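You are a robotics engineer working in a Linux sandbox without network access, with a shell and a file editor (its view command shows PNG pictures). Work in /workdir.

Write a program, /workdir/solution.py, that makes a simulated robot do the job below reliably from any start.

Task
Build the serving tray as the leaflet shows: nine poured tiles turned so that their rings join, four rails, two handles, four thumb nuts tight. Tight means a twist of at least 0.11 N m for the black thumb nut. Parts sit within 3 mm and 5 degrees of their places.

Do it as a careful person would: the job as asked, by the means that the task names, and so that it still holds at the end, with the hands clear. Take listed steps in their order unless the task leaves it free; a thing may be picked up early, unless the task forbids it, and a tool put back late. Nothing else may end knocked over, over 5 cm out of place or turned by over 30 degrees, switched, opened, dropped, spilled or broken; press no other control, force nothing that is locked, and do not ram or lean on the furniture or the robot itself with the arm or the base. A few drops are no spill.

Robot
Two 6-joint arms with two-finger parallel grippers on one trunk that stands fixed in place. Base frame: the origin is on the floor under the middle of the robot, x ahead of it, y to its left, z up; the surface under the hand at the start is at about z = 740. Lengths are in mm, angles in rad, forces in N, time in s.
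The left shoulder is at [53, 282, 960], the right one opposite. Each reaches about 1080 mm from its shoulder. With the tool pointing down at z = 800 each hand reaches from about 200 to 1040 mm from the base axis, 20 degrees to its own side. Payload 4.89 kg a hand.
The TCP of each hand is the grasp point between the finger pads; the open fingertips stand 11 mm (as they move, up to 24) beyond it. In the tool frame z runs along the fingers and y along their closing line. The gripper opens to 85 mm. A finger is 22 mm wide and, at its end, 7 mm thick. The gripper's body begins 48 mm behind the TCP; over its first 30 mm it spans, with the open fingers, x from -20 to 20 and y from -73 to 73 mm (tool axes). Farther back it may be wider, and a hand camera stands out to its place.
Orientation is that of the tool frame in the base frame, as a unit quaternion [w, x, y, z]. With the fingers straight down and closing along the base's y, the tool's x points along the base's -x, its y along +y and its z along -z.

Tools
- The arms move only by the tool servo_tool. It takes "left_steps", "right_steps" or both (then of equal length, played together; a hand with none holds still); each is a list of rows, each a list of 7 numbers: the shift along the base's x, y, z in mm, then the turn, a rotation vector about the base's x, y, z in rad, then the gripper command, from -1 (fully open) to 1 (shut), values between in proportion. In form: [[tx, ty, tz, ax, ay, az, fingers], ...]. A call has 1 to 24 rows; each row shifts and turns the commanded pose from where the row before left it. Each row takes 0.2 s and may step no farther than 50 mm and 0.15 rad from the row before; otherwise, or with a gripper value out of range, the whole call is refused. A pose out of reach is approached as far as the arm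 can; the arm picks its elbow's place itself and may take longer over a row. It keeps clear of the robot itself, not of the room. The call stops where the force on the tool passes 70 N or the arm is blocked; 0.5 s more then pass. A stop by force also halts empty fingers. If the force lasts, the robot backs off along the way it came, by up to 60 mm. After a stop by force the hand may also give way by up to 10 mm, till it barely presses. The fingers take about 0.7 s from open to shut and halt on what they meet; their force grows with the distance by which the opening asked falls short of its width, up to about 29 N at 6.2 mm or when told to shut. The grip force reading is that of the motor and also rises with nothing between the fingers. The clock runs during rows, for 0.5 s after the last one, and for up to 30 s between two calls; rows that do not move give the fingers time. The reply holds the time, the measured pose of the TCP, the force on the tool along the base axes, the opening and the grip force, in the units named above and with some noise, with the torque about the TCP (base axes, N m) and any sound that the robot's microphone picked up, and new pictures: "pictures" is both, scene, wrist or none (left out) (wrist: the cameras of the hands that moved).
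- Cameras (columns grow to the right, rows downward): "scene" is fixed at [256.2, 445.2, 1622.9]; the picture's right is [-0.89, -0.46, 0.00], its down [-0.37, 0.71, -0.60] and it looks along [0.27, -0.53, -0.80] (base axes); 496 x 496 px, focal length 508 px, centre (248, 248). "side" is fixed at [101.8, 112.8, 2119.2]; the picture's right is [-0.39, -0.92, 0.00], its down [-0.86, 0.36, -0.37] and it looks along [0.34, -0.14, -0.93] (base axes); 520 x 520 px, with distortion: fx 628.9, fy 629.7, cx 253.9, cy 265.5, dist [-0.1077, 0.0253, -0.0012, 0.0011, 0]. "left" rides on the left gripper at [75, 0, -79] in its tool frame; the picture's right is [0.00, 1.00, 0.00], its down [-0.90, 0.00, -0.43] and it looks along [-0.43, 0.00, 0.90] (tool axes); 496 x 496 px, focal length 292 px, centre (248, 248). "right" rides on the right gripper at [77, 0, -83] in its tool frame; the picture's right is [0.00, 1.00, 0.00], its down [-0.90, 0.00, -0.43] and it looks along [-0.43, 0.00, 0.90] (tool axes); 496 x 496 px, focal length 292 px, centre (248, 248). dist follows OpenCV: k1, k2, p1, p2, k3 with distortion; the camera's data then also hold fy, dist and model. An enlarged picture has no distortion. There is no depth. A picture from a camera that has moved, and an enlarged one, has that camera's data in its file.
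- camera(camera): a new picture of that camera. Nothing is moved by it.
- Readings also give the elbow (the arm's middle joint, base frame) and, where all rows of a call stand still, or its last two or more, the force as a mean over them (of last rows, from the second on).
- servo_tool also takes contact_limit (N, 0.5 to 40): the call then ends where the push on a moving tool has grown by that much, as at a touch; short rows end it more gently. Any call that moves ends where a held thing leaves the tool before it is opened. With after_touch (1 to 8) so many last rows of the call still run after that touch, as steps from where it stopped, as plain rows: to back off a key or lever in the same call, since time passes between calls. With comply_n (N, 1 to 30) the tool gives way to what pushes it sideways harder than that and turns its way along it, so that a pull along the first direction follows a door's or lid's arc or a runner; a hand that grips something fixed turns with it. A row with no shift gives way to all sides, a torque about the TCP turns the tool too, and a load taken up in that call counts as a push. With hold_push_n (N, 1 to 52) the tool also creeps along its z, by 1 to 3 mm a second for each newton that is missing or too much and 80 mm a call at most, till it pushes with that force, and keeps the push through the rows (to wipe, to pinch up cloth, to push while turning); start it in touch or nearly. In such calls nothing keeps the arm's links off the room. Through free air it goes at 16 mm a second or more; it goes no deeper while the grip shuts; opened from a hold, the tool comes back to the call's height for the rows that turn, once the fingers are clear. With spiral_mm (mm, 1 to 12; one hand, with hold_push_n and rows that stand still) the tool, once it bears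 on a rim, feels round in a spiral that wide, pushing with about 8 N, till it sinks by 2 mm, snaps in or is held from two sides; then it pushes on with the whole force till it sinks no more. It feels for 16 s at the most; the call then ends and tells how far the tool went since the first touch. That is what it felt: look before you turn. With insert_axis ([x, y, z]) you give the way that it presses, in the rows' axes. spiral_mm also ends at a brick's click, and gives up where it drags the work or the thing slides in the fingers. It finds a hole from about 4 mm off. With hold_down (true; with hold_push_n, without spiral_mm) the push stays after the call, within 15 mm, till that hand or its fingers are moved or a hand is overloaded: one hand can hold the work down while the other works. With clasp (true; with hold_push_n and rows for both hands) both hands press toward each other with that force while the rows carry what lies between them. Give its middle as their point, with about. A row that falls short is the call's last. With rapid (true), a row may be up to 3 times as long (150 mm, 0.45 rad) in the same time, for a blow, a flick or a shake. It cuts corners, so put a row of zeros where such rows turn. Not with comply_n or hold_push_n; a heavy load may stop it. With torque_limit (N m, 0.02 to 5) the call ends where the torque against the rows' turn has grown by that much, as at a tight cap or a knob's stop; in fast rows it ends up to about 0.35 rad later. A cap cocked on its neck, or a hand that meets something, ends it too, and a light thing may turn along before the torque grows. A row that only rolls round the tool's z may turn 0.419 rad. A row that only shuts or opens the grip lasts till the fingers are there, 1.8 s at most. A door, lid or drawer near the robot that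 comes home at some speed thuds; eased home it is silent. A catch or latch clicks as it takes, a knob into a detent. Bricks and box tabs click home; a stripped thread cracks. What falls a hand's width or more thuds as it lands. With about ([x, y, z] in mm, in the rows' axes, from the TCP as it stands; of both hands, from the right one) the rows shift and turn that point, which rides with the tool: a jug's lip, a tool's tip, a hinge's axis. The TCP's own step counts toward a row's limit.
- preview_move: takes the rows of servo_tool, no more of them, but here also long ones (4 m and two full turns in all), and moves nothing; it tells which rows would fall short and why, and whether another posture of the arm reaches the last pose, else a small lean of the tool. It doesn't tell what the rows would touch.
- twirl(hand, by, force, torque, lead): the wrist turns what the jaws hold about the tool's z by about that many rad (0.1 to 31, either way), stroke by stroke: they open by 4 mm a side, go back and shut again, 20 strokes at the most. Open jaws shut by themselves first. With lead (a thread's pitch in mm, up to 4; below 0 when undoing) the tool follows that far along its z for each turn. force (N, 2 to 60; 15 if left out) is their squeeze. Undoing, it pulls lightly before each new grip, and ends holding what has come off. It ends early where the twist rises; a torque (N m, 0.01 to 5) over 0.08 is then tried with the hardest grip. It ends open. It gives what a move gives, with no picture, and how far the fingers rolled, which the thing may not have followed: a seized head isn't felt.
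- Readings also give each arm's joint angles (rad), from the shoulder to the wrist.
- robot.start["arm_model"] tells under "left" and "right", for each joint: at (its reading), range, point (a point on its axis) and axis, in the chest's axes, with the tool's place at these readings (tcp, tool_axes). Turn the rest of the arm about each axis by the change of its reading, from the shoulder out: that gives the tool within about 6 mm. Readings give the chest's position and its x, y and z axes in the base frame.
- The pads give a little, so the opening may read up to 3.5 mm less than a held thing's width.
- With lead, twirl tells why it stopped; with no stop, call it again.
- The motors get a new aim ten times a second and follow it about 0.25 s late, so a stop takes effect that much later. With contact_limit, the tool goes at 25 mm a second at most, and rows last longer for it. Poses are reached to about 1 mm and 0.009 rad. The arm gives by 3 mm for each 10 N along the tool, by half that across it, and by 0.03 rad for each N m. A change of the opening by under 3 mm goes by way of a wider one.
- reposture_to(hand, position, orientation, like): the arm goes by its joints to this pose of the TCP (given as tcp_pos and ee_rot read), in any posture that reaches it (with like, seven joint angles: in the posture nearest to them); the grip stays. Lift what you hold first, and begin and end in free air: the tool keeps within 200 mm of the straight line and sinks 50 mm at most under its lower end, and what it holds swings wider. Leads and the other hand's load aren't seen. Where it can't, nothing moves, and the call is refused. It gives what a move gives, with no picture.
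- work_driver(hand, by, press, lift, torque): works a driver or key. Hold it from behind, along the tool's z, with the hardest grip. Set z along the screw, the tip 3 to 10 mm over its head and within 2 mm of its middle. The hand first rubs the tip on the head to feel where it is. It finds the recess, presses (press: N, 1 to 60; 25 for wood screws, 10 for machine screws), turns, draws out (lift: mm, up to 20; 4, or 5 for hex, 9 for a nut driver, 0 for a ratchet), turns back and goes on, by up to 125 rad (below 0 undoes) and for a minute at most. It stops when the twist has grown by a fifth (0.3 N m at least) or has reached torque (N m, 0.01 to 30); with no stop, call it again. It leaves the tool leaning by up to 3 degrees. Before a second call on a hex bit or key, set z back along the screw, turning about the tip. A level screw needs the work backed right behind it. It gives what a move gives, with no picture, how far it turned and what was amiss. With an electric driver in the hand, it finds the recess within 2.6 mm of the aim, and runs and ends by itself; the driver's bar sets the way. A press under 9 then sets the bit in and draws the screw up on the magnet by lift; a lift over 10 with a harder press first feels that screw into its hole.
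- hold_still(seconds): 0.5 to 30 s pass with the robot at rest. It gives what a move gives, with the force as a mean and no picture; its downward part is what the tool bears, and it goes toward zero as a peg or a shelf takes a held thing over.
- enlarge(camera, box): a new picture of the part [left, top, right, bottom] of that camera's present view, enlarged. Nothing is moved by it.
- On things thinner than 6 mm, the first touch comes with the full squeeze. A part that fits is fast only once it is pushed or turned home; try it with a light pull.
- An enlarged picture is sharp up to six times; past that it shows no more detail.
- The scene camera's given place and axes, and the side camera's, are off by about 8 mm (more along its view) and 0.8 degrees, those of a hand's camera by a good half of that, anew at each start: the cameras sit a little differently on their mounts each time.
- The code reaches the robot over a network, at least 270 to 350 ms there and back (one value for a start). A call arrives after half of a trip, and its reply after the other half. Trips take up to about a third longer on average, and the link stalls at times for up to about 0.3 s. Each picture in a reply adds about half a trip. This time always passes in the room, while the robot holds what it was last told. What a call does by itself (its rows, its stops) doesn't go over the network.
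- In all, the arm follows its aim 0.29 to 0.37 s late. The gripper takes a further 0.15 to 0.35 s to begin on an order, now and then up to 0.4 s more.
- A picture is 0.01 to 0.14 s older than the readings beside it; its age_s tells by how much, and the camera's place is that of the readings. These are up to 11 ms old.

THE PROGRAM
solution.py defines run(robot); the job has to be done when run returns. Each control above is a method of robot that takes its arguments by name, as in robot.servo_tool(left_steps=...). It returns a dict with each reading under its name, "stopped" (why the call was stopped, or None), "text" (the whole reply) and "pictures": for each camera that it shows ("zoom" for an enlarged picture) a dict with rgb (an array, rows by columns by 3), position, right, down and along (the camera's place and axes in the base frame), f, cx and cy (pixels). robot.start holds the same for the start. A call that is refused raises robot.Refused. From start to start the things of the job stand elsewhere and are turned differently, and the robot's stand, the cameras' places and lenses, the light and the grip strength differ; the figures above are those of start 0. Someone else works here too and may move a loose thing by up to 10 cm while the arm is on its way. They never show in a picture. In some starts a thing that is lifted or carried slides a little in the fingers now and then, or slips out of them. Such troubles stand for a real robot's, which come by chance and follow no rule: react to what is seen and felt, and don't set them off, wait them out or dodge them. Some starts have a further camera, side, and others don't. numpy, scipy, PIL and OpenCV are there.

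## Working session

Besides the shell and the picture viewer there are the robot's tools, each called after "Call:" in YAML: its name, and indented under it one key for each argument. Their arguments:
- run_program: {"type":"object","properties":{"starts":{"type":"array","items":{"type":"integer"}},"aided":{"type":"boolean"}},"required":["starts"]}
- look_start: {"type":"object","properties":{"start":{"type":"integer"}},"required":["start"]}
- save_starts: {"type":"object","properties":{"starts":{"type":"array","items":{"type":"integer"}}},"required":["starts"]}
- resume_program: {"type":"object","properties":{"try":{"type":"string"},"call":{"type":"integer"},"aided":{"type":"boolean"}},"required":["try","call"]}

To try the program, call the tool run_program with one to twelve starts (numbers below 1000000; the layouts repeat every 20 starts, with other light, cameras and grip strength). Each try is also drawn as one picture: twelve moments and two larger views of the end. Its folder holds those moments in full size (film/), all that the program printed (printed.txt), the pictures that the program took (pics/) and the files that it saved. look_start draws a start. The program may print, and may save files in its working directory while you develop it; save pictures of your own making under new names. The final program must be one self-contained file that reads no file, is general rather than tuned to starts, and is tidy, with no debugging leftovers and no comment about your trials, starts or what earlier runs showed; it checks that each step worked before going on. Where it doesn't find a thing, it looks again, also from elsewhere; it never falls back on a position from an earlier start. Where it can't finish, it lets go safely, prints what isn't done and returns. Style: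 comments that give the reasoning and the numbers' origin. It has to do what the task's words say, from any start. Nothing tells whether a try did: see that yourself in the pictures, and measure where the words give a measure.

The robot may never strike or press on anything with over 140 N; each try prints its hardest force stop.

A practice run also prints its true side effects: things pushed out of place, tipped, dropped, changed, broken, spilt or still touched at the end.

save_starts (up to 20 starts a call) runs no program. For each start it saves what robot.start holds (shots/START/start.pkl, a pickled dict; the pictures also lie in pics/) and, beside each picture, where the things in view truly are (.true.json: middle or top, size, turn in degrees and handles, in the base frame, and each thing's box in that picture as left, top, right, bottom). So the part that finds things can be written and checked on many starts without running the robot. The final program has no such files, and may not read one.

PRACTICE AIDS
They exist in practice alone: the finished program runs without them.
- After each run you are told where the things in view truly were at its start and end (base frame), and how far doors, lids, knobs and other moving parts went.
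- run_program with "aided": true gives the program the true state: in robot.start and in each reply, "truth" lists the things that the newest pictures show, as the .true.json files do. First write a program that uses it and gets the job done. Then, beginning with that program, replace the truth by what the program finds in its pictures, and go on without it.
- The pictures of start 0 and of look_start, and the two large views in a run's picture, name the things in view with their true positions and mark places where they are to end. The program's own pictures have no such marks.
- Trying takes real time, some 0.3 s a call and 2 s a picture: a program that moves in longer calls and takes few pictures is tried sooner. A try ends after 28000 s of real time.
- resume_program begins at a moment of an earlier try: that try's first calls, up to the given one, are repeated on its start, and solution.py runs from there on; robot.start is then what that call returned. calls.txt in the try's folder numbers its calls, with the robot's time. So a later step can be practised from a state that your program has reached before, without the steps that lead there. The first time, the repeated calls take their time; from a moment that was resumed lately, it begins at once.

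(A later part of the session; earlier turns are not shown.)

```bash
cd /workdir; cat src/c_table.py src/d_job.py
```

```text
# ---------------------------------------------------------------- what stands in the way

class Table:
    """A map of the table: where it is bare, the leaflets and the wall behind, and other people's things."""

    STEP = 3.0  # mm a cell
    CLUTTER = 60.0  # the height allowed for any unknown thing on the table
    # A leaflet's stand and the wall, as triangulated from the hand cameras' pictures:
    WALL = 195.0  # from the leaflets' foot to the wall
    LEAN = np.radians(30)  # from upright
    BOARD_TOP = 270.0

    def __init__(self, z):
        self.z = z
        self.points = plane_points(pose([660, 0, z]), 510, 690, self.STEP)
        self.x, self.y = self.points[:, 0, 0], self.points[0, :, 1]
        self.seen, self.grey, self.bare, self.paper, self.ours = np.zeros((5, *self.points.shape[:2]), bool)
        self.foot = self.left = self.right = self.front = None
        self.boards = np.zeros(len(self.y), bool)
        self.clutter = np.full(self.seen.shape, 999.0, np.float32)

    def add(self, view):
        tones = view.sample(self.points, cv2.GaussianBlur(view.tones, (0, 0), 1.2))
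        # Against the table, paper is about 0.15 bluer than red; the table itself varies by 0.05.
        cool = tones[..., 1] - tones[..., 0]
        grey = (np.abs(cool) < 0.075) & (np.abs(tones[..., 0]) < 0.06)
        grey |= (view.sample(self.points).max(-1) > 250) & (np.abs(cool) < 0.14)
        self.seen |= np.isfinite(cool)
        self.grey |= grey
        # Black things have the table's hue too. Of the shadows, only that of a leaflet is as dark.
        self.bare |= grey & (tones[..., 2] > -0.4)
        self.paper |= (cool > 0.09) & (cool < 0.3) & (tones[..., 2] > -0.3)

    def find_foot(self):
        """Finds the line on which the leaflets stand: behind it much more of the table's width is paper."""
        self.right, self.left = self.y[(self.grey.sum(0) * self.STEP > 150).nonzero()[0][[0, -1]]]
        width = (self.paper & ~self.grey)[:, self.y < self.left].sum(1) * self.STEP
        rise = np.convolve(width, np.r_[np.ones(4), -np.ones(4)] / 4, "same")
        # The wall behind gives a second such rise.
        first = np.argmax(rise > max(120, 0.4 * rise.max()))
        if first:
            self.foot = self.x[first + np.argmax(rise[first:first + 5])] - self.STEP
        return self.foot is not None

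    def claim(self, *parts):
        """Takes what shows at these parts' places to be the job's own, and works out the obstacles anew."""
        for part in parts:
            self.ours |= part.kind.covers(apply(inverse(part.T), self.points), 10)
        self.front = self.x[(self.bare.sum(1) * self.STEP > 300).nonzero()[0].min()]
        back = (self.x > self.foot + 15) & (self.x < self.foot + 160)
        boards = (self.seen & ~self.grey & ~self.ours)[back].sum(0) > self.grey[back].sum(0)
        boards = cv2.morphologyEx(np.uint8(boards & (self.y < self.left)), cv2.MORPH_OPEN, np.ones((9, 1)))
        # Grey print passes for table, which leaves gaps; two leaflets stand much more than 120 mm apart.
        self.boards = cv2.morphologyEx(boards, cv2.MORPH_CLOSE, np.ones((41, 1))).ravel() > 0
        taken = self.seen & ~self.bare & ~self.ours & (self.y < self.left - 10)
        taken &= ((self.x > self.front + 10) & (self.x < self.foot - 10))[:, None]
        taken = cv2.morphologyEx(np.uint8(taken), cv2.MORPH_OPEN, np.ones((5, 5)))
        taken[:, self.y > self.left + 70] = 1
        self.clutter = cv2.distanceTransform(1 - taken, cv2.DIST_L2, 5) * self.STEP - self.STEP

    def cell(self, points):
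        return [(points[..., 0] - self.x[0]) / self.STEP, (points[..., 1] - self.y[0]) / self.STEP]

    def beside_boards(self, y):
        return np.abs(np.subtract.outer(y, self.y[self.boards])).min(-1, initial=999) - self.STEP

    def gap_to_tall(self, points):
        """Least distance from the points to the leaflets, taken as solid wedges, and to the wall."""
        depth, height = points[:, 0] - self.foot, points[:, 2] - self.z
        to_board = np.maximum.reduce([height * np.sin(self.LEAN) - depth * np.cos(self.LEAN),
                                      height - self.BOARD_TOP, self.beside_boards(points[:, 1])])
        return min(to_board.min(), self.WALL - depth.max())

    def beside_clutter(self, points):
        return map_coordinates(self.clutter, self.cell(points), order=1, mode="nearest")

    def gap_to_clutter(self, points):
        return np.maximum(self.beside_clutter(points), points[:, 2] - self.z - self.CLUTTER).min()

    def holds(self, points):
        """Whether a part could lie there, so that it is not a printed one or a thing on the next table."""
        x, y = points[..., 0], points[..., 1]
        on_board = (x > self.foot) & (np.interp(y, self.y, self.boards) > 0)
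        return (self.front < x) & (x < self.foot + self.WALL) & (self.right < y) & (y < self.left) & ~on_board

    def is_open(self, points):
        """Whether, besides, the table was seen there with nothing on it but the job's own things."""
        seen = map_coordinates(self.seen, self.cell(points), order=0)
        return self.holds(points) & seen & (self.beside_clutter(points) > 8)

    def is_free(self, points, margin):
        """Whether the points lie on table that was seen, that far from its edges and from other people's things."""
        x, y = points[:, 0], points[:, 1]
        return (self.front + margin < x.min() and x.max() < self.foot - margin and y.max() < self.left - margin
                and map_coordinates(self.seen, self.cell(points), order=0).all()
                and self.gap_to_clutter(points) > margin)


# ---------------------------------------------------------------- the workplace

AROUND = [pose(yaw=i * QUARTER) for i in range(4)]

# The leaflet's steps: each part and its place, seen from the middle of the base's upper face.
STEPS = ([(MIDDLE, pose())]
         + [(EDGE, R @ pose([PITCH, 0, 0])) for R in AROUND]
         + [(CORNER, R @ pose([PITCH, PITCH, 0])) for R in AROUND]
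         + [(LOW_RAIL, pose([s * STUD, 0, 0], QUARTER)) for s in (1, -1)]
         + [(HIGH_RAIL, pose([0, s * STUD, 0])) for s in (-1, 1)]
         + [(HANDLE, pose([0, s * STUD, 18])) for s in (-1, 1)]
         + [(NUT, R @ pose([STUD, STUD, 21])) for R in AROUND])


def spread(kind, along, across, height, roll, pitch, yaw):
    """How far a part may be off; the turns are given as the way (mm) that its edges go."""
    return np.array([along, across, height, roll / kind.half[1], pitch / kind.half[0], yaw / kind.half[0]])


def alike(kind):
    return RAILS if kind in RAILS else (kind,)


def best_face(views, kind, starts, leeway, reach):
    """Fits the rims that such a part may show from above. Returns the best: (pose, share, sort, whether upturned)."""
    # Only a nut's top has a countersink round the bore, and only that way up does it take the thread.
    faces = [(sort, sort.rim()) for sort in alike(kind)] + [(NUT, NUT_UNDERSIDE)] * (kind is NUT)
    fits = [(*fit_rim(views, T, rim, leeway, reach), sort, rim is NUT_UNDERSIDE) for sort, rim in faces for T in starts]
    return max(fits, key=lambda fit: fit[1], default=(None, 0.0, kind, False))


def box_gaps(points, T, half, height):
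    """How far each point is beside, and how far above, a box that stands on T."""
    local = apply(inverse(T), points)
    return np.linalg.norm(np.maximum(np.abs(local[:, :2]) - half, 0), axis=1), local[:, 2] - height


class Workplace:
    """What is known of the table, the tray and the loose parts, and how the arms get about among them."""

    def __init__(self, robot):
        self.robot = robot
        self.arms = (Arm(robot, "left"), Arm(robot, "right"))
        self.base = self.table = self.active = None
        self.prepared = False
        self.tray, self.loose, self.todo = Tray(), [], list(STEPS)

    # ---- moving about

    @property
    def level(self):
        """The height at which an empty hand travels: its fingertips are some 100 mm above the table."""
        return (TABLE if self.table is None else self.table.z) + 120

    def park(self, arm):
        arm.set_opening(85)
        self.travel(arm, pose([420, arm.side * 470, 960], axes=DOWN))

    def use(self, arm):
        """Only one arm is over the work at a time."""
        if self.active not in (None, arm):
            self.park(self.active)
        self.active = arm

    def known(self, *but):
        """All the parts whose poses are known."""
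        placed = [Part(kind, self.base @ slot) for kind, slot in self.tray.done]
        return [part for part in (Part(self.tray, self.base), *placed, *self.loose) if part not in but]

    def obstacles(self, *but):
        """Boxes (pose, half sizes, height) for the loose parts and for the tray as far as it is built."""
        boxes = [(self.base @ R @ pose([STUD, STUD, 0]), (3, 3), STUD_TIP) for R in AROUND]
        for part in self.known(*but):
            boxes.append((part.T, part.kind.half, part.kind.height))
            boxes += [(part.T, (50, 5), HANDLE.tall)] * (part.kind is HANDLE)
        return boxes

    def route(self, arm, goal, level):
        """Up to the level and across, round the front of the leaflets if they are in the way."""
        ends = [at_height(T, max(T[2, 3], level)) for T in (arm.aim, goal)]
        # A pose given twice makes the arm pause there; it would cut the corner otherwise.
        if self.table is None or self.table.foot is None:
            return [ends[0], *ends]
        points = hand_points(round(max(arm.width, 42.5 * (1 - arm.fingers))))
        if arm.load:
            points = np.r_[points, corners(arm.held, *arm.load.kind.half)]
        gaps = [self.table.gap_to_tall(apply(between(*ends, t), points)) for t in np.linspace(0, 1, 25)]
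        if min(gaps) > min(15, gaps[0] - 1, gaps[-1] - 1):
            return [ends[0], *ends]
        return [ends[0], ends[0], *[pose([min(0, self.table.foot - 120 - T[0, 3]), 0, 0]) @ T for T in ends], ends[1]]

    def travel(self, arm, goal):
        """Moves the empty hand. A viewpoint need not be reached exactly, as the picture tells where it was taken."""
        arm.go(*self.route(arm, goal, self.level), goal, within=100)

    def is_safe(self, arm, T):
        return arm.reaches(T) and self.table.gap_to_tall(apply(T, hand_points(85))) > 15

    def face(self, point, distance, pitch=0.15, roll=0.0):
        """Brings a hand camera to face the point, leaning back from the leaflets as needed. Returns its arm or None."""
        for arm in sorted(self.arms, key=lambda a: a is not self.active):
            for less in (0, 0.15, 0.3, 0.45, 0.6):
                T = arm.facing(point, distance, pitch=pitch - less, roll=roll)
                if self.is_safe(arm, T):
                    self.use(arm)
                    self.travel(arm, T)
                    return arm
        return None

    # ---- getting to know the place

    def find_base(self, arm, near):
        """Coarse pose of the base. A find counts only in the middle of the picture, where all of it shows."""
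        for shift in ((0, 0), (70, 0), (-90, 0), (0, 150), (0, -150)):
            frame = pose([*shift, 0]) @ near
            for _ in range(3):
                self.travel(arm, arm.facing(frame[:3, 3], 380, pitch=0.1, row=-0.35))
                found = find_parts(arm.look_around(), frame, 300, [self.tray], 0.3)
                if not found:
                    break
                way, frame = np.linalg.norm((found[0].T - frame)[:2, 3]), found[0].T
                if way < 25 and found[0].score > 0.45:
                    return frame
        raise Trouble("the base is not to be found")

    def calibrate(self, arm):
        """Finds how the camera really sits on the hand, from nine views of the base's ribs, far and near."""
        self.use(arm)
        base = pose([640, 0, TABLE + BOARD]) if self.base is None else self.base
        for attempt in range(3):
            if attempt or self.base is None:
                base = self.find_base(arm, base)
            views = []
            for yaw, pitch, roll, distance, column in (
                    (0, 0, 0, 260, -0.42), (-60, 25, 0, 230, 0), (0, 5, 20, 240, 0),
                    (0, 0, 0, 260, 0.42), (60, -15, 0, 250, 0), (30, 25, -15, 220, 0)):
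                angles = np.radians([yaw * arm.side, pitch, roll * arm.side])
                self.travel(arm, arm.facing(base[:3, 3], distance, *angles, column=column * arm.side))
                views.append(arm.look(corners(base, 88, 88)))
                if len(views) == 1:
                    base = fit_ribs(views, base, (18, 8, 4), height=True)[0]
            base, mount, good = fit_ribs(views, base, (16, 8, 4), height=True, mount=arm.mount)
            if good < 8:
                continue
            for yaw in (1.2, 0, -1.2):
                arm.go(pose(base[:3, 3] + 65 * UP, yaw * arm.side, DOWN) @ pose([-25, 0, 0]))
                views.append(arm.look_around())
            base, mount, good = fit_ribs(views, base, (4, 4), height=True, mount=mount)
            if good >= 6:
                self.base, arm.mount = base, mount
                return
        raise Trouble(f"the {arm.name} camera could not be calibrated")

    def sweep(self, arm, shift=0):
        """Yields views of this arm's half of the table from 390 mm above it, front to back, and their middles."""
        # The work is spread over 700 mm from the table's left edge, and the base stands near the middle of that.
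        left = self.base[1, 3] + 370 if self.table.left is None else self.table.left
        y = left - (115 if arm.side > 0 else 585) - shift
        poses = {x: arm.over(np.array([x, y, self.table.z]), 390) for x in range(310 + shift, 950)}
        x, last = min(poses), max(x for x in poses if x < 500 or arm.reaches(poses[x]))
        while True:
            self.use(arm)
            arm.set_opening(85)
            self.travel(arm, poses[x])
            yield arm.look_around(), pose([x + 80, y, self.table.z])
            last = last if self.table.foot is None else min(last, int(self.table.foot) - 25)
            if x > last - 20:
                return
            x = min(x + 118, last)

    def prepare(self):
        """Calibrates both hand cameras, maps the table and takes stock of the parts."""
        self.table, self.loose, found = None, [], []
        self.park(self.arms[1])
        for arm in self.arms:
            self.calibrate(arm)
            self.table = self.table or Table(self.base[2, 3] - BOARD)
            for i, (view, frame) in enumerate(self.sweep(arm)):
                if i == 0:
                    # Most of what lies in front of the base is bare table, whose tone is the camera's white.
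                    front = plane_points(pose([-150, 0, -BOARD]) @ self.base, 100, 200, 4)
                    shift = np.nanmedian(view.sample(front, view.tones), axis=(0, 1))
                    arm.table_tone, view.tones = arm.table_tone + shift, view.tones - shift
                self.table.add(view)
                found += find_parts(view, frame, 350, least=0.62)
                if frame[0, 3] > 700:
                    self.table.find_foot()
        if self.table.foot is None:
            raise Trouble("the leaflet, which the arms must keep clear of, is not to be found")
        self.take_stock(found)
        self.prepared = True

    def take_stock(self, found):
        found = [p for p in without_doubles(found) if not self.tray.covers(apply(inverse(self.base), p.T[:3, 3]))]
        self.table.claim(Part(self.tray, self.base))
        for part in found:
            if self.table.holds(part.T[:3, 3]) and self.lacks(part.kind):
                self.loose.append(part)
        self.table.claim(*self.loose)

    def lacks(self, kind):
        return sum(k in alike(kind) for k, _ in self.todo) > sum(p.kind in alike(kind) for p in self.loose)

    # ---- keeping track

    def look_at_base(self, tray):
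        """Measures where the base is now, given what is on it: it slides easily. Returns the picture."""
        for _ in range(3):
            arm = self.face(self.base[:3, 3], 240)
            if arm is None:
                break
            view = arm.look(corners(self.base, 112, 112, 10))
            score, base = climb([view], tray, self.base, first=4.0, last=1.0)
            if score > 0.4 and np.linalg.norm((base - self.base)[:2, 3]) < 15:
                if len(tray.cells) < 9:
                    base, _, good = fit_ribs([view], base, (5, 4), tray.cells)
                    if good >= 3:
                        self.base = base
                        return view
                if tray.cells:
                    base, good = fit_rim([view], base, tray.rim(), spread(tray, 1, 1, 0.01, 0.01, 0.01, 1), 2.0)
                    if good > 0.5:
                        self.base = base
                        return view
            self.base = self.find_base(arm, self.base)
        raise Trouble("the base cannot be measured")

    def look_at_studs(self, arm, slot, places):
        """Corrects the base's pose by the studs at these places along the slot, each seen from straight above."""
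        pairs = []
        for place in places:
            tip = at_height(self.base @ slot @ pose([place, 0, 0]), self.base[2, 3] + STUD_TIP)
            poses = [arm.over(tip[:3, 3], 160, yaw) for yaw in (0, 0.8, -0.8, 1.6, -1.6, 2.4, -2.4)]
            self.travel(arm, next((T for T in poses if self.is_safe(arm, T)), poses[0]))
            seen, good = fit_rim([arm.look(corners(tip, 12, 12))], tip, STUD_RIM, np.r_[1, 1, [1e-4] * 4], 2.0)
            if good < 0.5:
                raise Trouble("a stud does not show where it should")
            pairs.append((tip[:3, 3], seen[:3, 3]))
        expected, seen = np.swapaxes(pairs, 0, 1)
        spin = np.subtract(*(np.arctan2(*(p[-1] - p[0])[1::-1]) for p in (seen, expected)))
        self.base = pose(seen.mean(0), spin) @ pose(-expected.mean(0)) @ self.base

    def examine(self, part):
        """Measures a part that may lie anyhow, from three sides. Returns whether it is there."""
        kind, guess, views = part.kind, part.T, []
        frame = pose(part.grip_line()[:3, 3], np.arctan2(guess[1, 0], guess[0, 0]))
        for pitch, roll in ((0.15, -0.3), (0.15, 0.3), (-0.25, 0.0)):
            arm = self.face(frame[:3, 3], 270 if kind.long else 200, pitch, roll)
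            views += [arm.look_around(corners(frame, *(kind.half + 30)))] if arm else []
        if not views:
            return False
        if kind.cell:
            score, part.T = climb(views, kind, part.T, range(6), 6.0)
            shows = score > 0.4
        else:
            signs = [evidence(view, kind, self.known(part)) for view in views]
            part.T = fit_body(views, signs, kind, part.T)
            pro, contra, spill = np.mean([shares(view, image, kind, part.T) for view, image in zip(views, signs)], 0)
            shows = pro > max(0.1, 1.5 * contra, 1.5 * spill) and contra < 0.25
            if part.T[2, 2] < 0 and kind is not HANDLE:
                part.flip()
            if kind is NUT:
                part.T = part.T @ pose(yaw=np.arctan2(-part.T[2, 0], part.T[2, 1]))
        # An outline tells little about the tilt of a nut, or of a rail seen against wood: they are also tried upright.
        starts = [part.T] * bool(shows and (kind.cell or tilt_of(part.T) < 0.5))
        if kind in RAILS:
            starts += [guess] + [part.grip_line() @ pose(-UP * kind.height / 2)] * bool(shows)
        elif kind is NUT and shows:
            starts += [pose(part.grip_line()[:3, 3] - UP * kind.height / 2)]
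        T, good, sort, part.upturned = best_face(views, kind, starts, spread(kind, 2, 2, 2, 1.5, 2, 2), 4.0)
        rim_shows = good > (0.8 if kind in RAILS else 0.5 if kind is NUT else 0.6)
        if rim_shows:
            part.T, part.kind = T, sort
        # Nothing lies inside the tray or the table: such a find is an edge of something else.
        inside = plane_points(part.T @ pose(kind.tall / 2 * UP), *([0.8, 0.4] * kind.half), 4).reshape(-1, 3)
        gaps = [box_gaps(inside, p.T, p.kind.half, p.kind.height) for p in self.known(*self.loose)]
        sunk = inside[:, 2].min() < self.table.z or any(((b == 0) & (a < 0)).mean() > 0.2 for b, a in gaps)
        middle = inside.mean(0, keepdims=True)
        self.rest_on_table(part)
        if sunk or middle[0, 2] > self.table.z + 80:
            return False
        # Other people's things may have a part's colour and size, but not its rim.
        return self.table.holds(middle)[0] if rim_shows else shows and not kind.cell and self.table.is_open(middle)[0]

    def rest_on_table(self, part):
        """If the part lies on the table but for the error of measuring, makes that exact."""
        kind, T = part.kind, part.T
        roll = roll_of(T)
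        side = np.sign(roll) * TOPPLED if kind is HANDLE and abs(roll) > 1 else roll - wrap(roll, QUARTER)
        middle = pose(UP * kind.tall / 2)
        flat = pose((T @ middle)[:3, 3], np.arctan2(T[1, 0], T[0, 0])) @ rolled(side) @ inverse(middle)
        flat = raised(flat, self.table.z - kind.lowest(flat))
        # The outline of a rail or nut tells the height of its middle line well, but not its roll.
        half = kind.half * [1, bool(kind.cell or kind is HANDLE)]
        if np.abs(corners(T @ middle, *half) - corners(flat @ middle, *half))[:, 2].max() < 3.5:
            part.T = flat

    def is_on_table(self, part):
        return abs(part.kind.lowest(part.T) - self.table.z) + abs(part.T[2, 0]) < 1e-6

    def is_stray(self, part):
        """Whether the part lies on something, or has fallen over."""
        return not self.is_on_table(part) or tilt_of(part.T) > 1e-3

    def views_round(self, point):
        """Yields views of the table and their middles: first round the point, then all over."""
        for shift in (0, 90, -110):
            frame = pose([min(point[0] + shift, self.table.foot), point[1], self.table.z])
            arm = self.face(frame[:3, 3], 350)
            if arm:
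                yield arm.look_around(), frame
        for arm in sorted(self.arms, key=lambda a: -a.side * point[1]):
            yield from self.sweep(arm, 55)

    def suspects(self, view, frame, kind):
        """Yields lists of what may be missing parts: clear finds of any kind, then less clear ones of this kind."""
        def share(part):
            return shares(view, evidence(view, part.kind, self.known()), part.kind, part.T)[0]

        yield [p for p in find_parts(view, frame, 300) if self.lacks(p.kind) and (p.kind.cell or share(p) > 0.3)]
        # A rail that has dropped onto its studs hardly shows against the base, nor a tile that glares in its cell.
        places = [Part(sort, self.base @ slot) for sort, slot in self.todo if sort is kind]
        if kind.cell:
            # On the tray a tile has no table round it. Pieces of other tiles resemble it, but less than themselves.
            tiles = [Part(p.kind, p.T, likeness(view, p.kind, p.T, 0.0)[0]) for p in self.known() if p.kind.cell]
            yield without_doubles(tiles + find_parts(view, raised(frame, BOARD), 300, [kind], 0.6, 0.0))
            yield [p for p in places if shares(view, evidence(view, LOW_RAIL, []), kind, p.T)[1] > 0.5]
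            yield without_doubles(tiles + find_parts(view, frame, 300, [kind], 0.4))
        else:
            yield find_patches(view, evidence(view, kind, self.known()), kind, frame, 300, self.table.is_open)
            yield places if kind in RAILS else []

    def search(self, kind, point):
        """Looks for a part that has been moved or has fallen, beginning round the point."""
        tried = []

        def is_new(part, *more):
            return self.table.holds(part.T[:3, 3]) and not any(part.is_same(other) for other in (*self.known(), *more))

        for view, frame in self.views_round(point):
            self.loose = [p for p in self.loose if not is_gone(view, p)]
            for group in self.suspects(view, frame, kind):
                for part in itertools.islice((p for p in group if is_new(p, *tried)), 3):
                    tried.append(Part(part.kind, part.T))
                    if self.examine(part) and is_new(part):
                        self.loose.append(part)
                        self.table.claim(*[part] * (not self.is_stray(part)))
                    if not self.lacks(kind):
                        return
        raise Trouble(f"no {kind.name} is to be found")
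```

```bash
cd /workdir; sed -n 1,330p src/e_job.py
```

```text
# ---------------------------------------------------------------- the job

# The hand works upright, and leans only to get at a part in a corner, with its body away from wall and leaflet.
LEANS = (0, 0.25, -0.25, 0.5, -0.5, 0.75, -0.75)


def tool_over(height, angle, lean, opening):
    """The tool's pose in a part's axes, with the fingertips' lowest corner at that height over its middle."""
    # Leaning about the closing line dips one corner of the 22 mm wide fingertips. It is kept 3 mm off the middle.
    return (pose([0, 0, height + 3 * np.sin(abs(lean))], angle, turn([0, lean, 0]))
            @ pose([-8 * np.sign(lean), 0, tip_length(opening)], axes=DOWN))


class Grasp:
    """A way to take a part: the tool's pose in the part's axes, and the opening with which it comes down."""

    def __init__(self, kind, angle, tips, play, lean):
        self.T = tool_over(tips, angle, lean, kind.width)
        self.angle, self.tips = angle, tips
        self.opening = kind.width + 2 * play + 4 * (kind is HANDLE)


class Job(Workplace):

    def __init__(self, robot):
        super().__init__(robot)
        self.setbacks, self.chance = 0, np.random.default_rng(0)

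    # ---- planning

    def luck(self):
        """After setbacks some chance comes into the costs, so that the same try is not made over and over."""
        return self.chance.uniform(0, 2 * self.setbacks)

    def room(self, T, opening, but=None):
        """Room (mm) round the hand at that pose. Room below counts fourfold: the way down is felt."""
        points = apply(T, hand_points(opening))
        gaps = [box_gaps(points, *box) for box in self.obstacles(but)]
        return min(self.table.gap_to_tall(points) - 9, self.table.gap_to_clutter(points),
                   *(np.maximum(beside, 4 * above - 3).min() for beside, above in gaps))

    def grasps(self, arm, part, leans=(0.0,)):
        """The best feasible grasp, with its cost, for each heading from which the part can be taken."""
        kind = part.kind
        count = 12 * min(len(leans), 3) if kind is NUT else 2 if kind.long else 4
        for angle in np.arange(count) * 2 * np.pi / count:
            options = []
            for tips, play, lean in itertools.product(kind.tips, (6, 3), leans):
                grasp = Grasp(kind, angle, tips, play, lean)
                T = part.T @ grasp.T
                if arm.reaches(T) and arm.reaches(raised(T, 60)):
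                    room = self.room(T, grasp.opening, part)
                    if room > 0.5 and apply(T, hand_points(kind.width))[:, 2].min() > self.table.z + 1.5:
                        cost = 12 / min(room, play, 6) + (tips - kind.tips[0]) / 2 + 15 / min(room + 3, 15)
                        cost += sum(1 + 6 * np.cos(angle - g.angle) ** 2 + 3 * (tips == g.tips) for g in part.tried)
                        options.append((cost + abs(yaw_of(T)) + 10 * abs(lean) + self.luck(), grasp))
            if options:
                yield min(options, key=lambda option: option[0])

    def can_put(self, arm, T, opening):
        return (arm.reaches(T) and arm.reaches(raised(T, 50))
                and self.table.gap_to_tall(apply(T, hand_points(opening))) > 8)

    def under_fingers(self, T):
        """The height of what the fingertips come down on, for the tool at T in the base's axes."""
        cells = [tuple(np.round(apply(T, [0, side * PITCH, 0])[:2] / PITCH).astype(int)) for side in (-1, 1)]
        return EDGE.height if any(cell in self.tray.cells for cell in cells) else RIB

    def places(self, kind):
        """The open steps for that kind of part, each with all the poses in which the part may sit there."""
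        count = 12 if kind is NUT else kind.turns
        return [(step, step[1] @ pose(yaw=i * 2 * np.pi / count))
                for step in self.todo if step[0] is kind for i in range(count)]

    def ways_in(self, arm, kind, grasp):
        """The places that the arm can fill with that grasp: (cost, step, the part's pose there)."""
        for step, slot in self.places(kind):
            T = self.base @ slot @ grasp.T
            if self.can_put(arm, T, grasp.opening):
                # A stroke on a nut is half a turn: begun at 90 degrees, it keeps the camera off the leaflet.
                cost = 3 * abs(yaw_of(T) - QUARTER) if kind is NUT else abs(yaw_of(T))
                yield cost + (self.under_fingers(slot @ grasp.T) / 2 if kind.cell else 0), step, slot

    def plan(self, kind, parts):
        """The best (arm, part, grasp, step, slot) that takes one of the parts to a place, or None."""
        plans = []
        for arm, part in itertools.product(self.arms, parts):
            for cost, grasp in self.grasps(arm, part):
                cost += (arm is not self.active) + 20 * (part.kind is not kind)
                for more, step, slot in self.ways_in(arm, kind, grasp):
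                    way = np.linalg.norm((self.base @ slot - part.T)[:2, 3]) / 300
                    plans.append((cost + more + way, arm, part, grasp, step, slot))
        return min(plans, key=lambda plan: plan[0])[1:] if plans else None

    def spots(self, arm, part, tool):
        """Free places on the table, nearest first, for the part with the tool at that pose in the place's axes."""
        kind, boxes = part.kind, self.obstacles(part)
        places = plane_points(pose([*part.T[:2, 3], self.table.z]), 600, 600, 30).reshape(-1, 3)
        outline = plane_points(np.eye(4), *kind.half, 10).reshape(-1, 3)
        # A hand that lies far over needs room to draw back, too.
        margin = 3 + 30 * abs(tool[2, 1])
        for place in places[np.argsort(np.linalg.norm(places - part.T[:3, 3], axis=1))]:
            if self.table.is_free(place[None], 30):
                for spin in (0, 1, -1, 2, -2, 3, -3, 4):
                    T = pose(place, np.arctan2(part.T[1, 0], part.T[0, 0]) + spin * np.pi / 4)
                    points = apply(T, outline)
                    if (self.table.is_free(points, 30) and self.can_put(arm, T @ tool, kind.width + 12)
                            and all(box_gaps(points, *box)[0].min() > 19 + margin for box in boxes)
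                            and self.room(T @ tool, kind.width + 12, part) > margin):
                        yield T

    def make_way(self, kind, wanted):
        """Moves a wanted part to where it can be taken to its place, or else moves a neighbour that hems it in."""
        def distance(part):
            points = plane_points(part.T, *part.kind.half, 5).reshape(-1, 3)
            return min(box_gaps(points, p.T, p.kind.half, 0)[0].min() for p in wanted)

        for part in wanted + sorted((p for p in self.loose if p not in wanted and distance(p) < 20), key=distance):
            options = [(cost, arm, grasp) for arm in self.arms
                       for cost, grasp in self.grasps(arm, part, LEANS)]
            for _, arm, grasp in sorted(options, key=lambda option: option[0]):
                self.loose.remove(part)
                spot = next((T for T in itertools.islice(self.spots(arm, part, grasp.T), 0, 600, 7)
                             if part not in wanted or self.plan(kind, [Part(kind, T)])), None)
                self.loose.append(part)
                if spot is not None:
                    self.use(arm)
                    self.pick(arm, part, grasp, alike(part.kind))
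                    return self.put_down(arm, spot)
        self.drag(wanted[self.chance.integers(len(wanted))])

    # ---- taking, carrying and putting down

    def close_on(self, arm, tool, kind, short=2.5):
        """Goes down along the fingers to that pose, gently, and shuts them unless they stay too far short of it."""
        if not arm.move(tool, step=5, contact_limit=4) and (inverse(tool) @ arm.T)[2, 3] < -short:
            raise Trouble(f"the fingers met something beside the {kind.name}")
        arm.grip(0)

    def pick(self, arm, part, grasp, sorts):
        """Takes the part, after a close look from just above it, if it is of one of these sorts."""
        kind = part.kind
        part.tried.append(grasp)
        arm.set_opening(grasp.opening)
        clear = max(kind.tall - grasp.tips, 0) + 6
        self.travel(arm, raised(part.T @ grasp.T, max(clear + 10, 38 - grasp.tips)))
        view = arm.look(corners(part.T, *(kind.half + 12), kind.height))
        starts = [part.T @ pose([shift, 0, 0]) for shift in ((0, -8, 8) if kind.long else (0,))]
        T, good, sort, part.upturned = best_face([view], kind, starts, spread(kind, 2.5, 2.5, 0.01, 0.01, 0.01, 1.7), 6)
        # Two thirds of a long part's rim are its sides, which fit however far it has slid along them.
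        if (good < (0.8 if kind.long else 0.6 if kind.cell else 0.5) or (kind.cell and not is_turned_so(view, kind, T))
                or (kind is NUT and shares(view, evidence(view, kind, []), kind, T)[0] < 0.5)):
            self.loose.remove(part)
            raise Lost(part, f"the {kind.name} is not where it was")
        part.kind, part.T, part.sure = sort, T, True
        self.rest_on_table(part)
        if sort not in sorts:
            raise Trouble(f"on a close look the {kind.name} is the other sort")
        tool = T @ grasp.T
        arm.go(tool @ pose([0, 0, -clear]), rest=2)
        if grasp.opening < kind.width + 10 or self.room(tool, grasp.opening, part) < 2.5:
            arm.settle(tool @ pose([0, 0, -clear]), corners(np.eye(4), 11, kind.width / 2), 0.6)
        self.close_on(arm, tool, kind, 2.5 + kind.tips[-1] - grasp.tips)
        if abs(arm.width - kind.width) > 3:
            raise Trouble(f"the fingers did not shut on the {kind.name} squarely")
        self.loose.remove(part)
        # The fingers centre the part and square it up; only along them it stays where it was.
        x, _, z = apply(inverse(arm.T), T[:3, 3])
        arm.load, arm.held = part, pose([x, 0, z], axes=inverse(grasp.T)[:3, :3])

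    def carry(self, arm, goal):
        """Carries the load gently to that pose of the tool, 15 mm above whatever lies along its way."""
        kind = arm.load.kind
        body = [plane_points(arm.held @ pose(z * UP), *kind.half, 10).reshape(-1, 3) for z in (0, kind.tall)]
        points = np.concatenate([hand_points(kind.width), *body])
        path = self.route(arm, goal, self.table.z + 60)
        swept = np.concatenate([apply(at_height(between(a, b, t), self.table.z), points)
                                for a, b in zip(path, path[1:]) for t in np.linspace(0, 1, 40)])
        swept = swept[swept[:, 2] < self.table.z + 80]
        floor = self.table.z + np.where(self.table.beside_clutter(swept) < 15, Table.CLUTTER, 20)
        for T, half, height in self.obstacles():
            near = box_gaps(swept, T, half, height)[0] < 15
            floor[near] = np.maximum(floor[near], corners(T, *half, height)[:, 2].max())
        level = self.table.z + (floor + 15 - swept[:, 2]).max()
        arm.go(*[at_height(T, max(T[2, 3], level)) for T in path], goal, step=25)

    def check_grip(self, arm):
        if arm.is_empty():
            raise Trouble(f"the {arm.load.kind.name} is no longer in the fingers")

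    def check_hold(self, arm):
        """Measures how the load sits in the fingers. It counts as having slid only if that fits clearly better."""
        self.check_grip(arm)
        kind, T = arm.load.kind, arm.T @ arm.held
        view = arm.look(corners(T, *(kind.half + 10), kind.height))
        pivot = arm.T @ pose([0, 0, tip_length(kind.width) - 4])
        roll = 0.3 if kind is HANDLE else 0.03
        stayed = fit_rim([view], T, kind.rim(), spread(kind, 0.6, 0.4, 0.4, roll, 0.3, 0.1), 2.0, pivot)
        slid = fit_rim([view], T, kind.rim(), spread(kind, 3, 0.4, 2.5, roll, 3, 0.1), 7.0, pivot)
        T, good = slid if slid[1] > stayed[1] + 0.1 else stayed
        if good < 0.5:
            raise Trouble(f"the {kind.name} sits askew in the fingers")
        arm.held = inverse(arm.T) @ T

    def let_go(self, arm):
        arm.grip(min(arm.width + 8, 85))
        arm.load = None

    def put_down(self, arm, spot=None):
        """Puts the load on a free place. If it is held askew, the hand rolls it upright as far as it can."""
        part, kind = arm.load, arm.load.kind
        roll = np.arctan2(-arm.held[2, 1], -arm.held[2, 2]) * (abs(arm.held[1, 0]) < 0.1)
        # The hand's body meets the table when it lies over by more than 70 degrees with a handle, 57 with the
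        # rest. That tips them past their balance. A part held deep in the fingers would stay on the lower one.
        shallow = apply(arm.held, UP * kind.height / 2)[2] > tip_length(arm.width) + 1
        most = 1.22 if kind is HANDLE else 1.0 * shallow
        resting = rolled(roll - np.clip(roll, -most, most) * (abs(roll) > 0.6 or kind.long), kind.tall / 2)
        resting = raised(resting, -kind.lowest(resting))
        tool = resting @ inverse(arm.held)
        for spot in [spot] if spot is not None else itertools.islice(self.spots(arm, part, tool), 0, 60, 20):
            goal = spot @ tool
            leaning = abs(tool[2, 1]) > 0.3
            above = raised(goal, 45 if leaning else 18)
            self.carry(arm, pose(above[:3, 3], yaw_of(goal), DOWN) if leaning else above)
            arm.go(above, step=25)
            arm.move(raised(goal, -3), step=4, contact_limit=3)
            self.check_grip(arm)
            if arm.T[2, 3] < goal[2, 3] + 12:
                break
        else:
            raise Trouble(f"there is no room to put the {kind.name} down")
        if abs(roll) < 0.1:
            self.let_go(arm)
            part.T = spot
            self.loose.append(part)
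            return
        # The hand rises as it opens, so that its lower finger stays off the table. From a handle it draws back
        # level, so as not to lift the bar; the rest bear on the lower finger, which slides out along itself.
        play = 3 if kind is HANDLE else 2
        arm.set_opening(arm.width + 2 * play)
        arm.load = None
        arm.go(raised(arm.aim, play * abs(tool[2, 1])), rest=4)
        back = pose(-30 * goal[:3, 2] * [1, 1, kind is not HANDLE]) @ arm.aim
        arm.go(back, step=5, rest=0)
        arm.go(raised(back, 70), pose(back[:3, 3] + 90 * UP, yaw_of(back), DOWN))
        raise Lost(Part(kind, spot), f"the {kind.name} has been laid down anew")

    # ---- parts that lie badly

    def set_right(self, part):
        """Takes a part that has fallen over or lies on something by its middle line, and lays it on the table."""
        part.sure = False
        if part.kind in RAILS and not self.is_on_table(part):
            # Against the tray's wood it is not sure which side is up. That shows once it lies on the table.
            part.T = part.T @ rolled(wrap(roll_of(part.T), QUARTER) - roll_of(part.T), part.kind.height / 2)
        elif part.kind in RAILS and sum(p.kind is part.kind for p in self.loose) > len(self.places(part.kind)) / 2:
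            part.flip()
        kind, line, roll = part.kind, part.grip_line(), roll_of(part.T)
        width = 10 if kind is HANDLE else 20 if kind.long else kind.height
        # The pads lie against flat faces; the handle's round bar is taken from straight above.
        lean = 0 if kind is HANDLE else np.clip(wrap(roll, QUARTER), -0.35, 0.35)
        depths = (4,) if kind is HANDLE else (-6,) if kind is NUT else (-5,) if self.is_on_table(part) else (3, -1)
        options = []
        for arm, along, depth, play, angle in itertools.product(
                self.arms, np.array([0, 1, -1, 2, -2]) * (11 if kind is HANDLE else 25 * kind.long),
                depths, (8, 5), (0, np.pi)):
            T = line @ rolled(lean) @ pose([along, 0, 0]) @ tool_over(-depth, angle, 0, width)
            if arm.reaches(T) and self.table.gap_to_tall(apply(T, hand_points(width + 2 * play))) > 8:
                cost = abs(along) / 20 + abs(yaw_of(T)) - min(self.room(T, width + 2 * play, part), 6)
                cost += (arm is not self.active) + self.luck() - (depth + play) / 3
                options.append((cost, arm, T, width + 2 * play))
        if not options or (self.setbacks > 4 and self.chance.uniform() < 0.3):
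            return self.drag(part)
        _, arm, tool, opening = min(options, key=lambda option: option[0])
        self.use(arm)
        arm.set_opening(opening)
        self.loose.remove(part)
        self.travel(arm, tool @ pose([0, 0, -30]))
        self.close_on(arm, tool, kind)
        if arm.is_empty():
            raise Lost(part, f"the fingers missed the {kind.name}")
        square = line @ rolled(roll if kind is HANDLE else roll - wrap(roll, QUARTER) + lean) @ rolled(-roll)
        arm.load, arm.held = part, inverse(arm.T) @ square @ inverse(line) @ part.T
        # The lower end is raised first: if it is over a stud, it binds as long as the part is tilted.
        level = pose(arm.T[:3, 3] + UP * (3 + 120 * abs(arm.T[2, 0])), yaw_of(arm.T), DOWN)
        if not arm.move(level, raised(level, 30), step=4, contact_limit=5) and not arm.is_empty():
            arm.move(tool, step=4, contact_limit=5)
            self.let_go(arm)
            raise Lost(part, f"the {kind.name} is caught on something")
        self.check_grip(arm)
        self.put_down(arm)

    def turn_over(self, arm):
        """Turns the nut in the fingers the right way up, in two strokes: onto its rim, and on past its balance."""
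        def tool(height, lean):
            return pose(UP * height, axes=turn([0, lean, 0])) @ pose(UP * tip_length(NUT.width), axes=DOWN)

        # About its closing line the hand can lean 1.15 rad with the camera uppermost. The other way, at 0.38 rad,
        # a corner of the fingertips comes within 2 mm of the table while their middle is at that of the nut.
        part, back = arm.load, -0.38
        spot = next((T for T in self.spots(arm, part, tool(12, 1.15))
                     if all(self.can_put(arm, T @ tool(6, lean), 36) and self.room(T @ tool(6, lean), 36) > 3
                            for lean in (back, 0, 0.6))), None)
        if spot is None:
            raise Trouble("there is no room to turn the thumb nut over")
        arm.held = pose(arm.held[:3, 3], axes=DOWN)
        self.put_down(arm, spot)
        self.loose.remove(part)
        for before, after, lean in ((6.2, 12, 1.15), (12, 10, 0.8)):
            arm.go(raised(arm.aim, 16), spot @ tool(before + 16, back), step=10)
            self.close_on(arm, spot @ tool(before, back), NUT)
            if abs(arm.width - NUT.width) > 3:
                break
            arm.go(raised(arm.aim, 16), spot @ tool(after + 12, lean), step=10)
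            arm.move(spot @ tool(after - 2, lean), step=2, contact_limit=3)
            self.let_go(arm)
        else:
            arm.go(raised(arm.aim, 30), spot @ tool(60, 0))
        raise Lost(Part(NUT, spot), "the thumb nut lay upside down and had to be turned")

    def slide(self, arm, tool, way):
        """Sets the shut fingertips down on a part, and moves it that way under a light push."""
        self.use(arm)
        arm.set_opening(0)
        self.travel(arm, raised(tool, 12))
        if not arm.move(raised(tool, -5), step=2, contact_limit=3):
            arm.move(pose(way) @ arm.aim, step=np.clip(np.linalg.norm(way) / 20, 1, 6), hold_push_n=4)
        arm.go(raised(arm.aim, 20))
```

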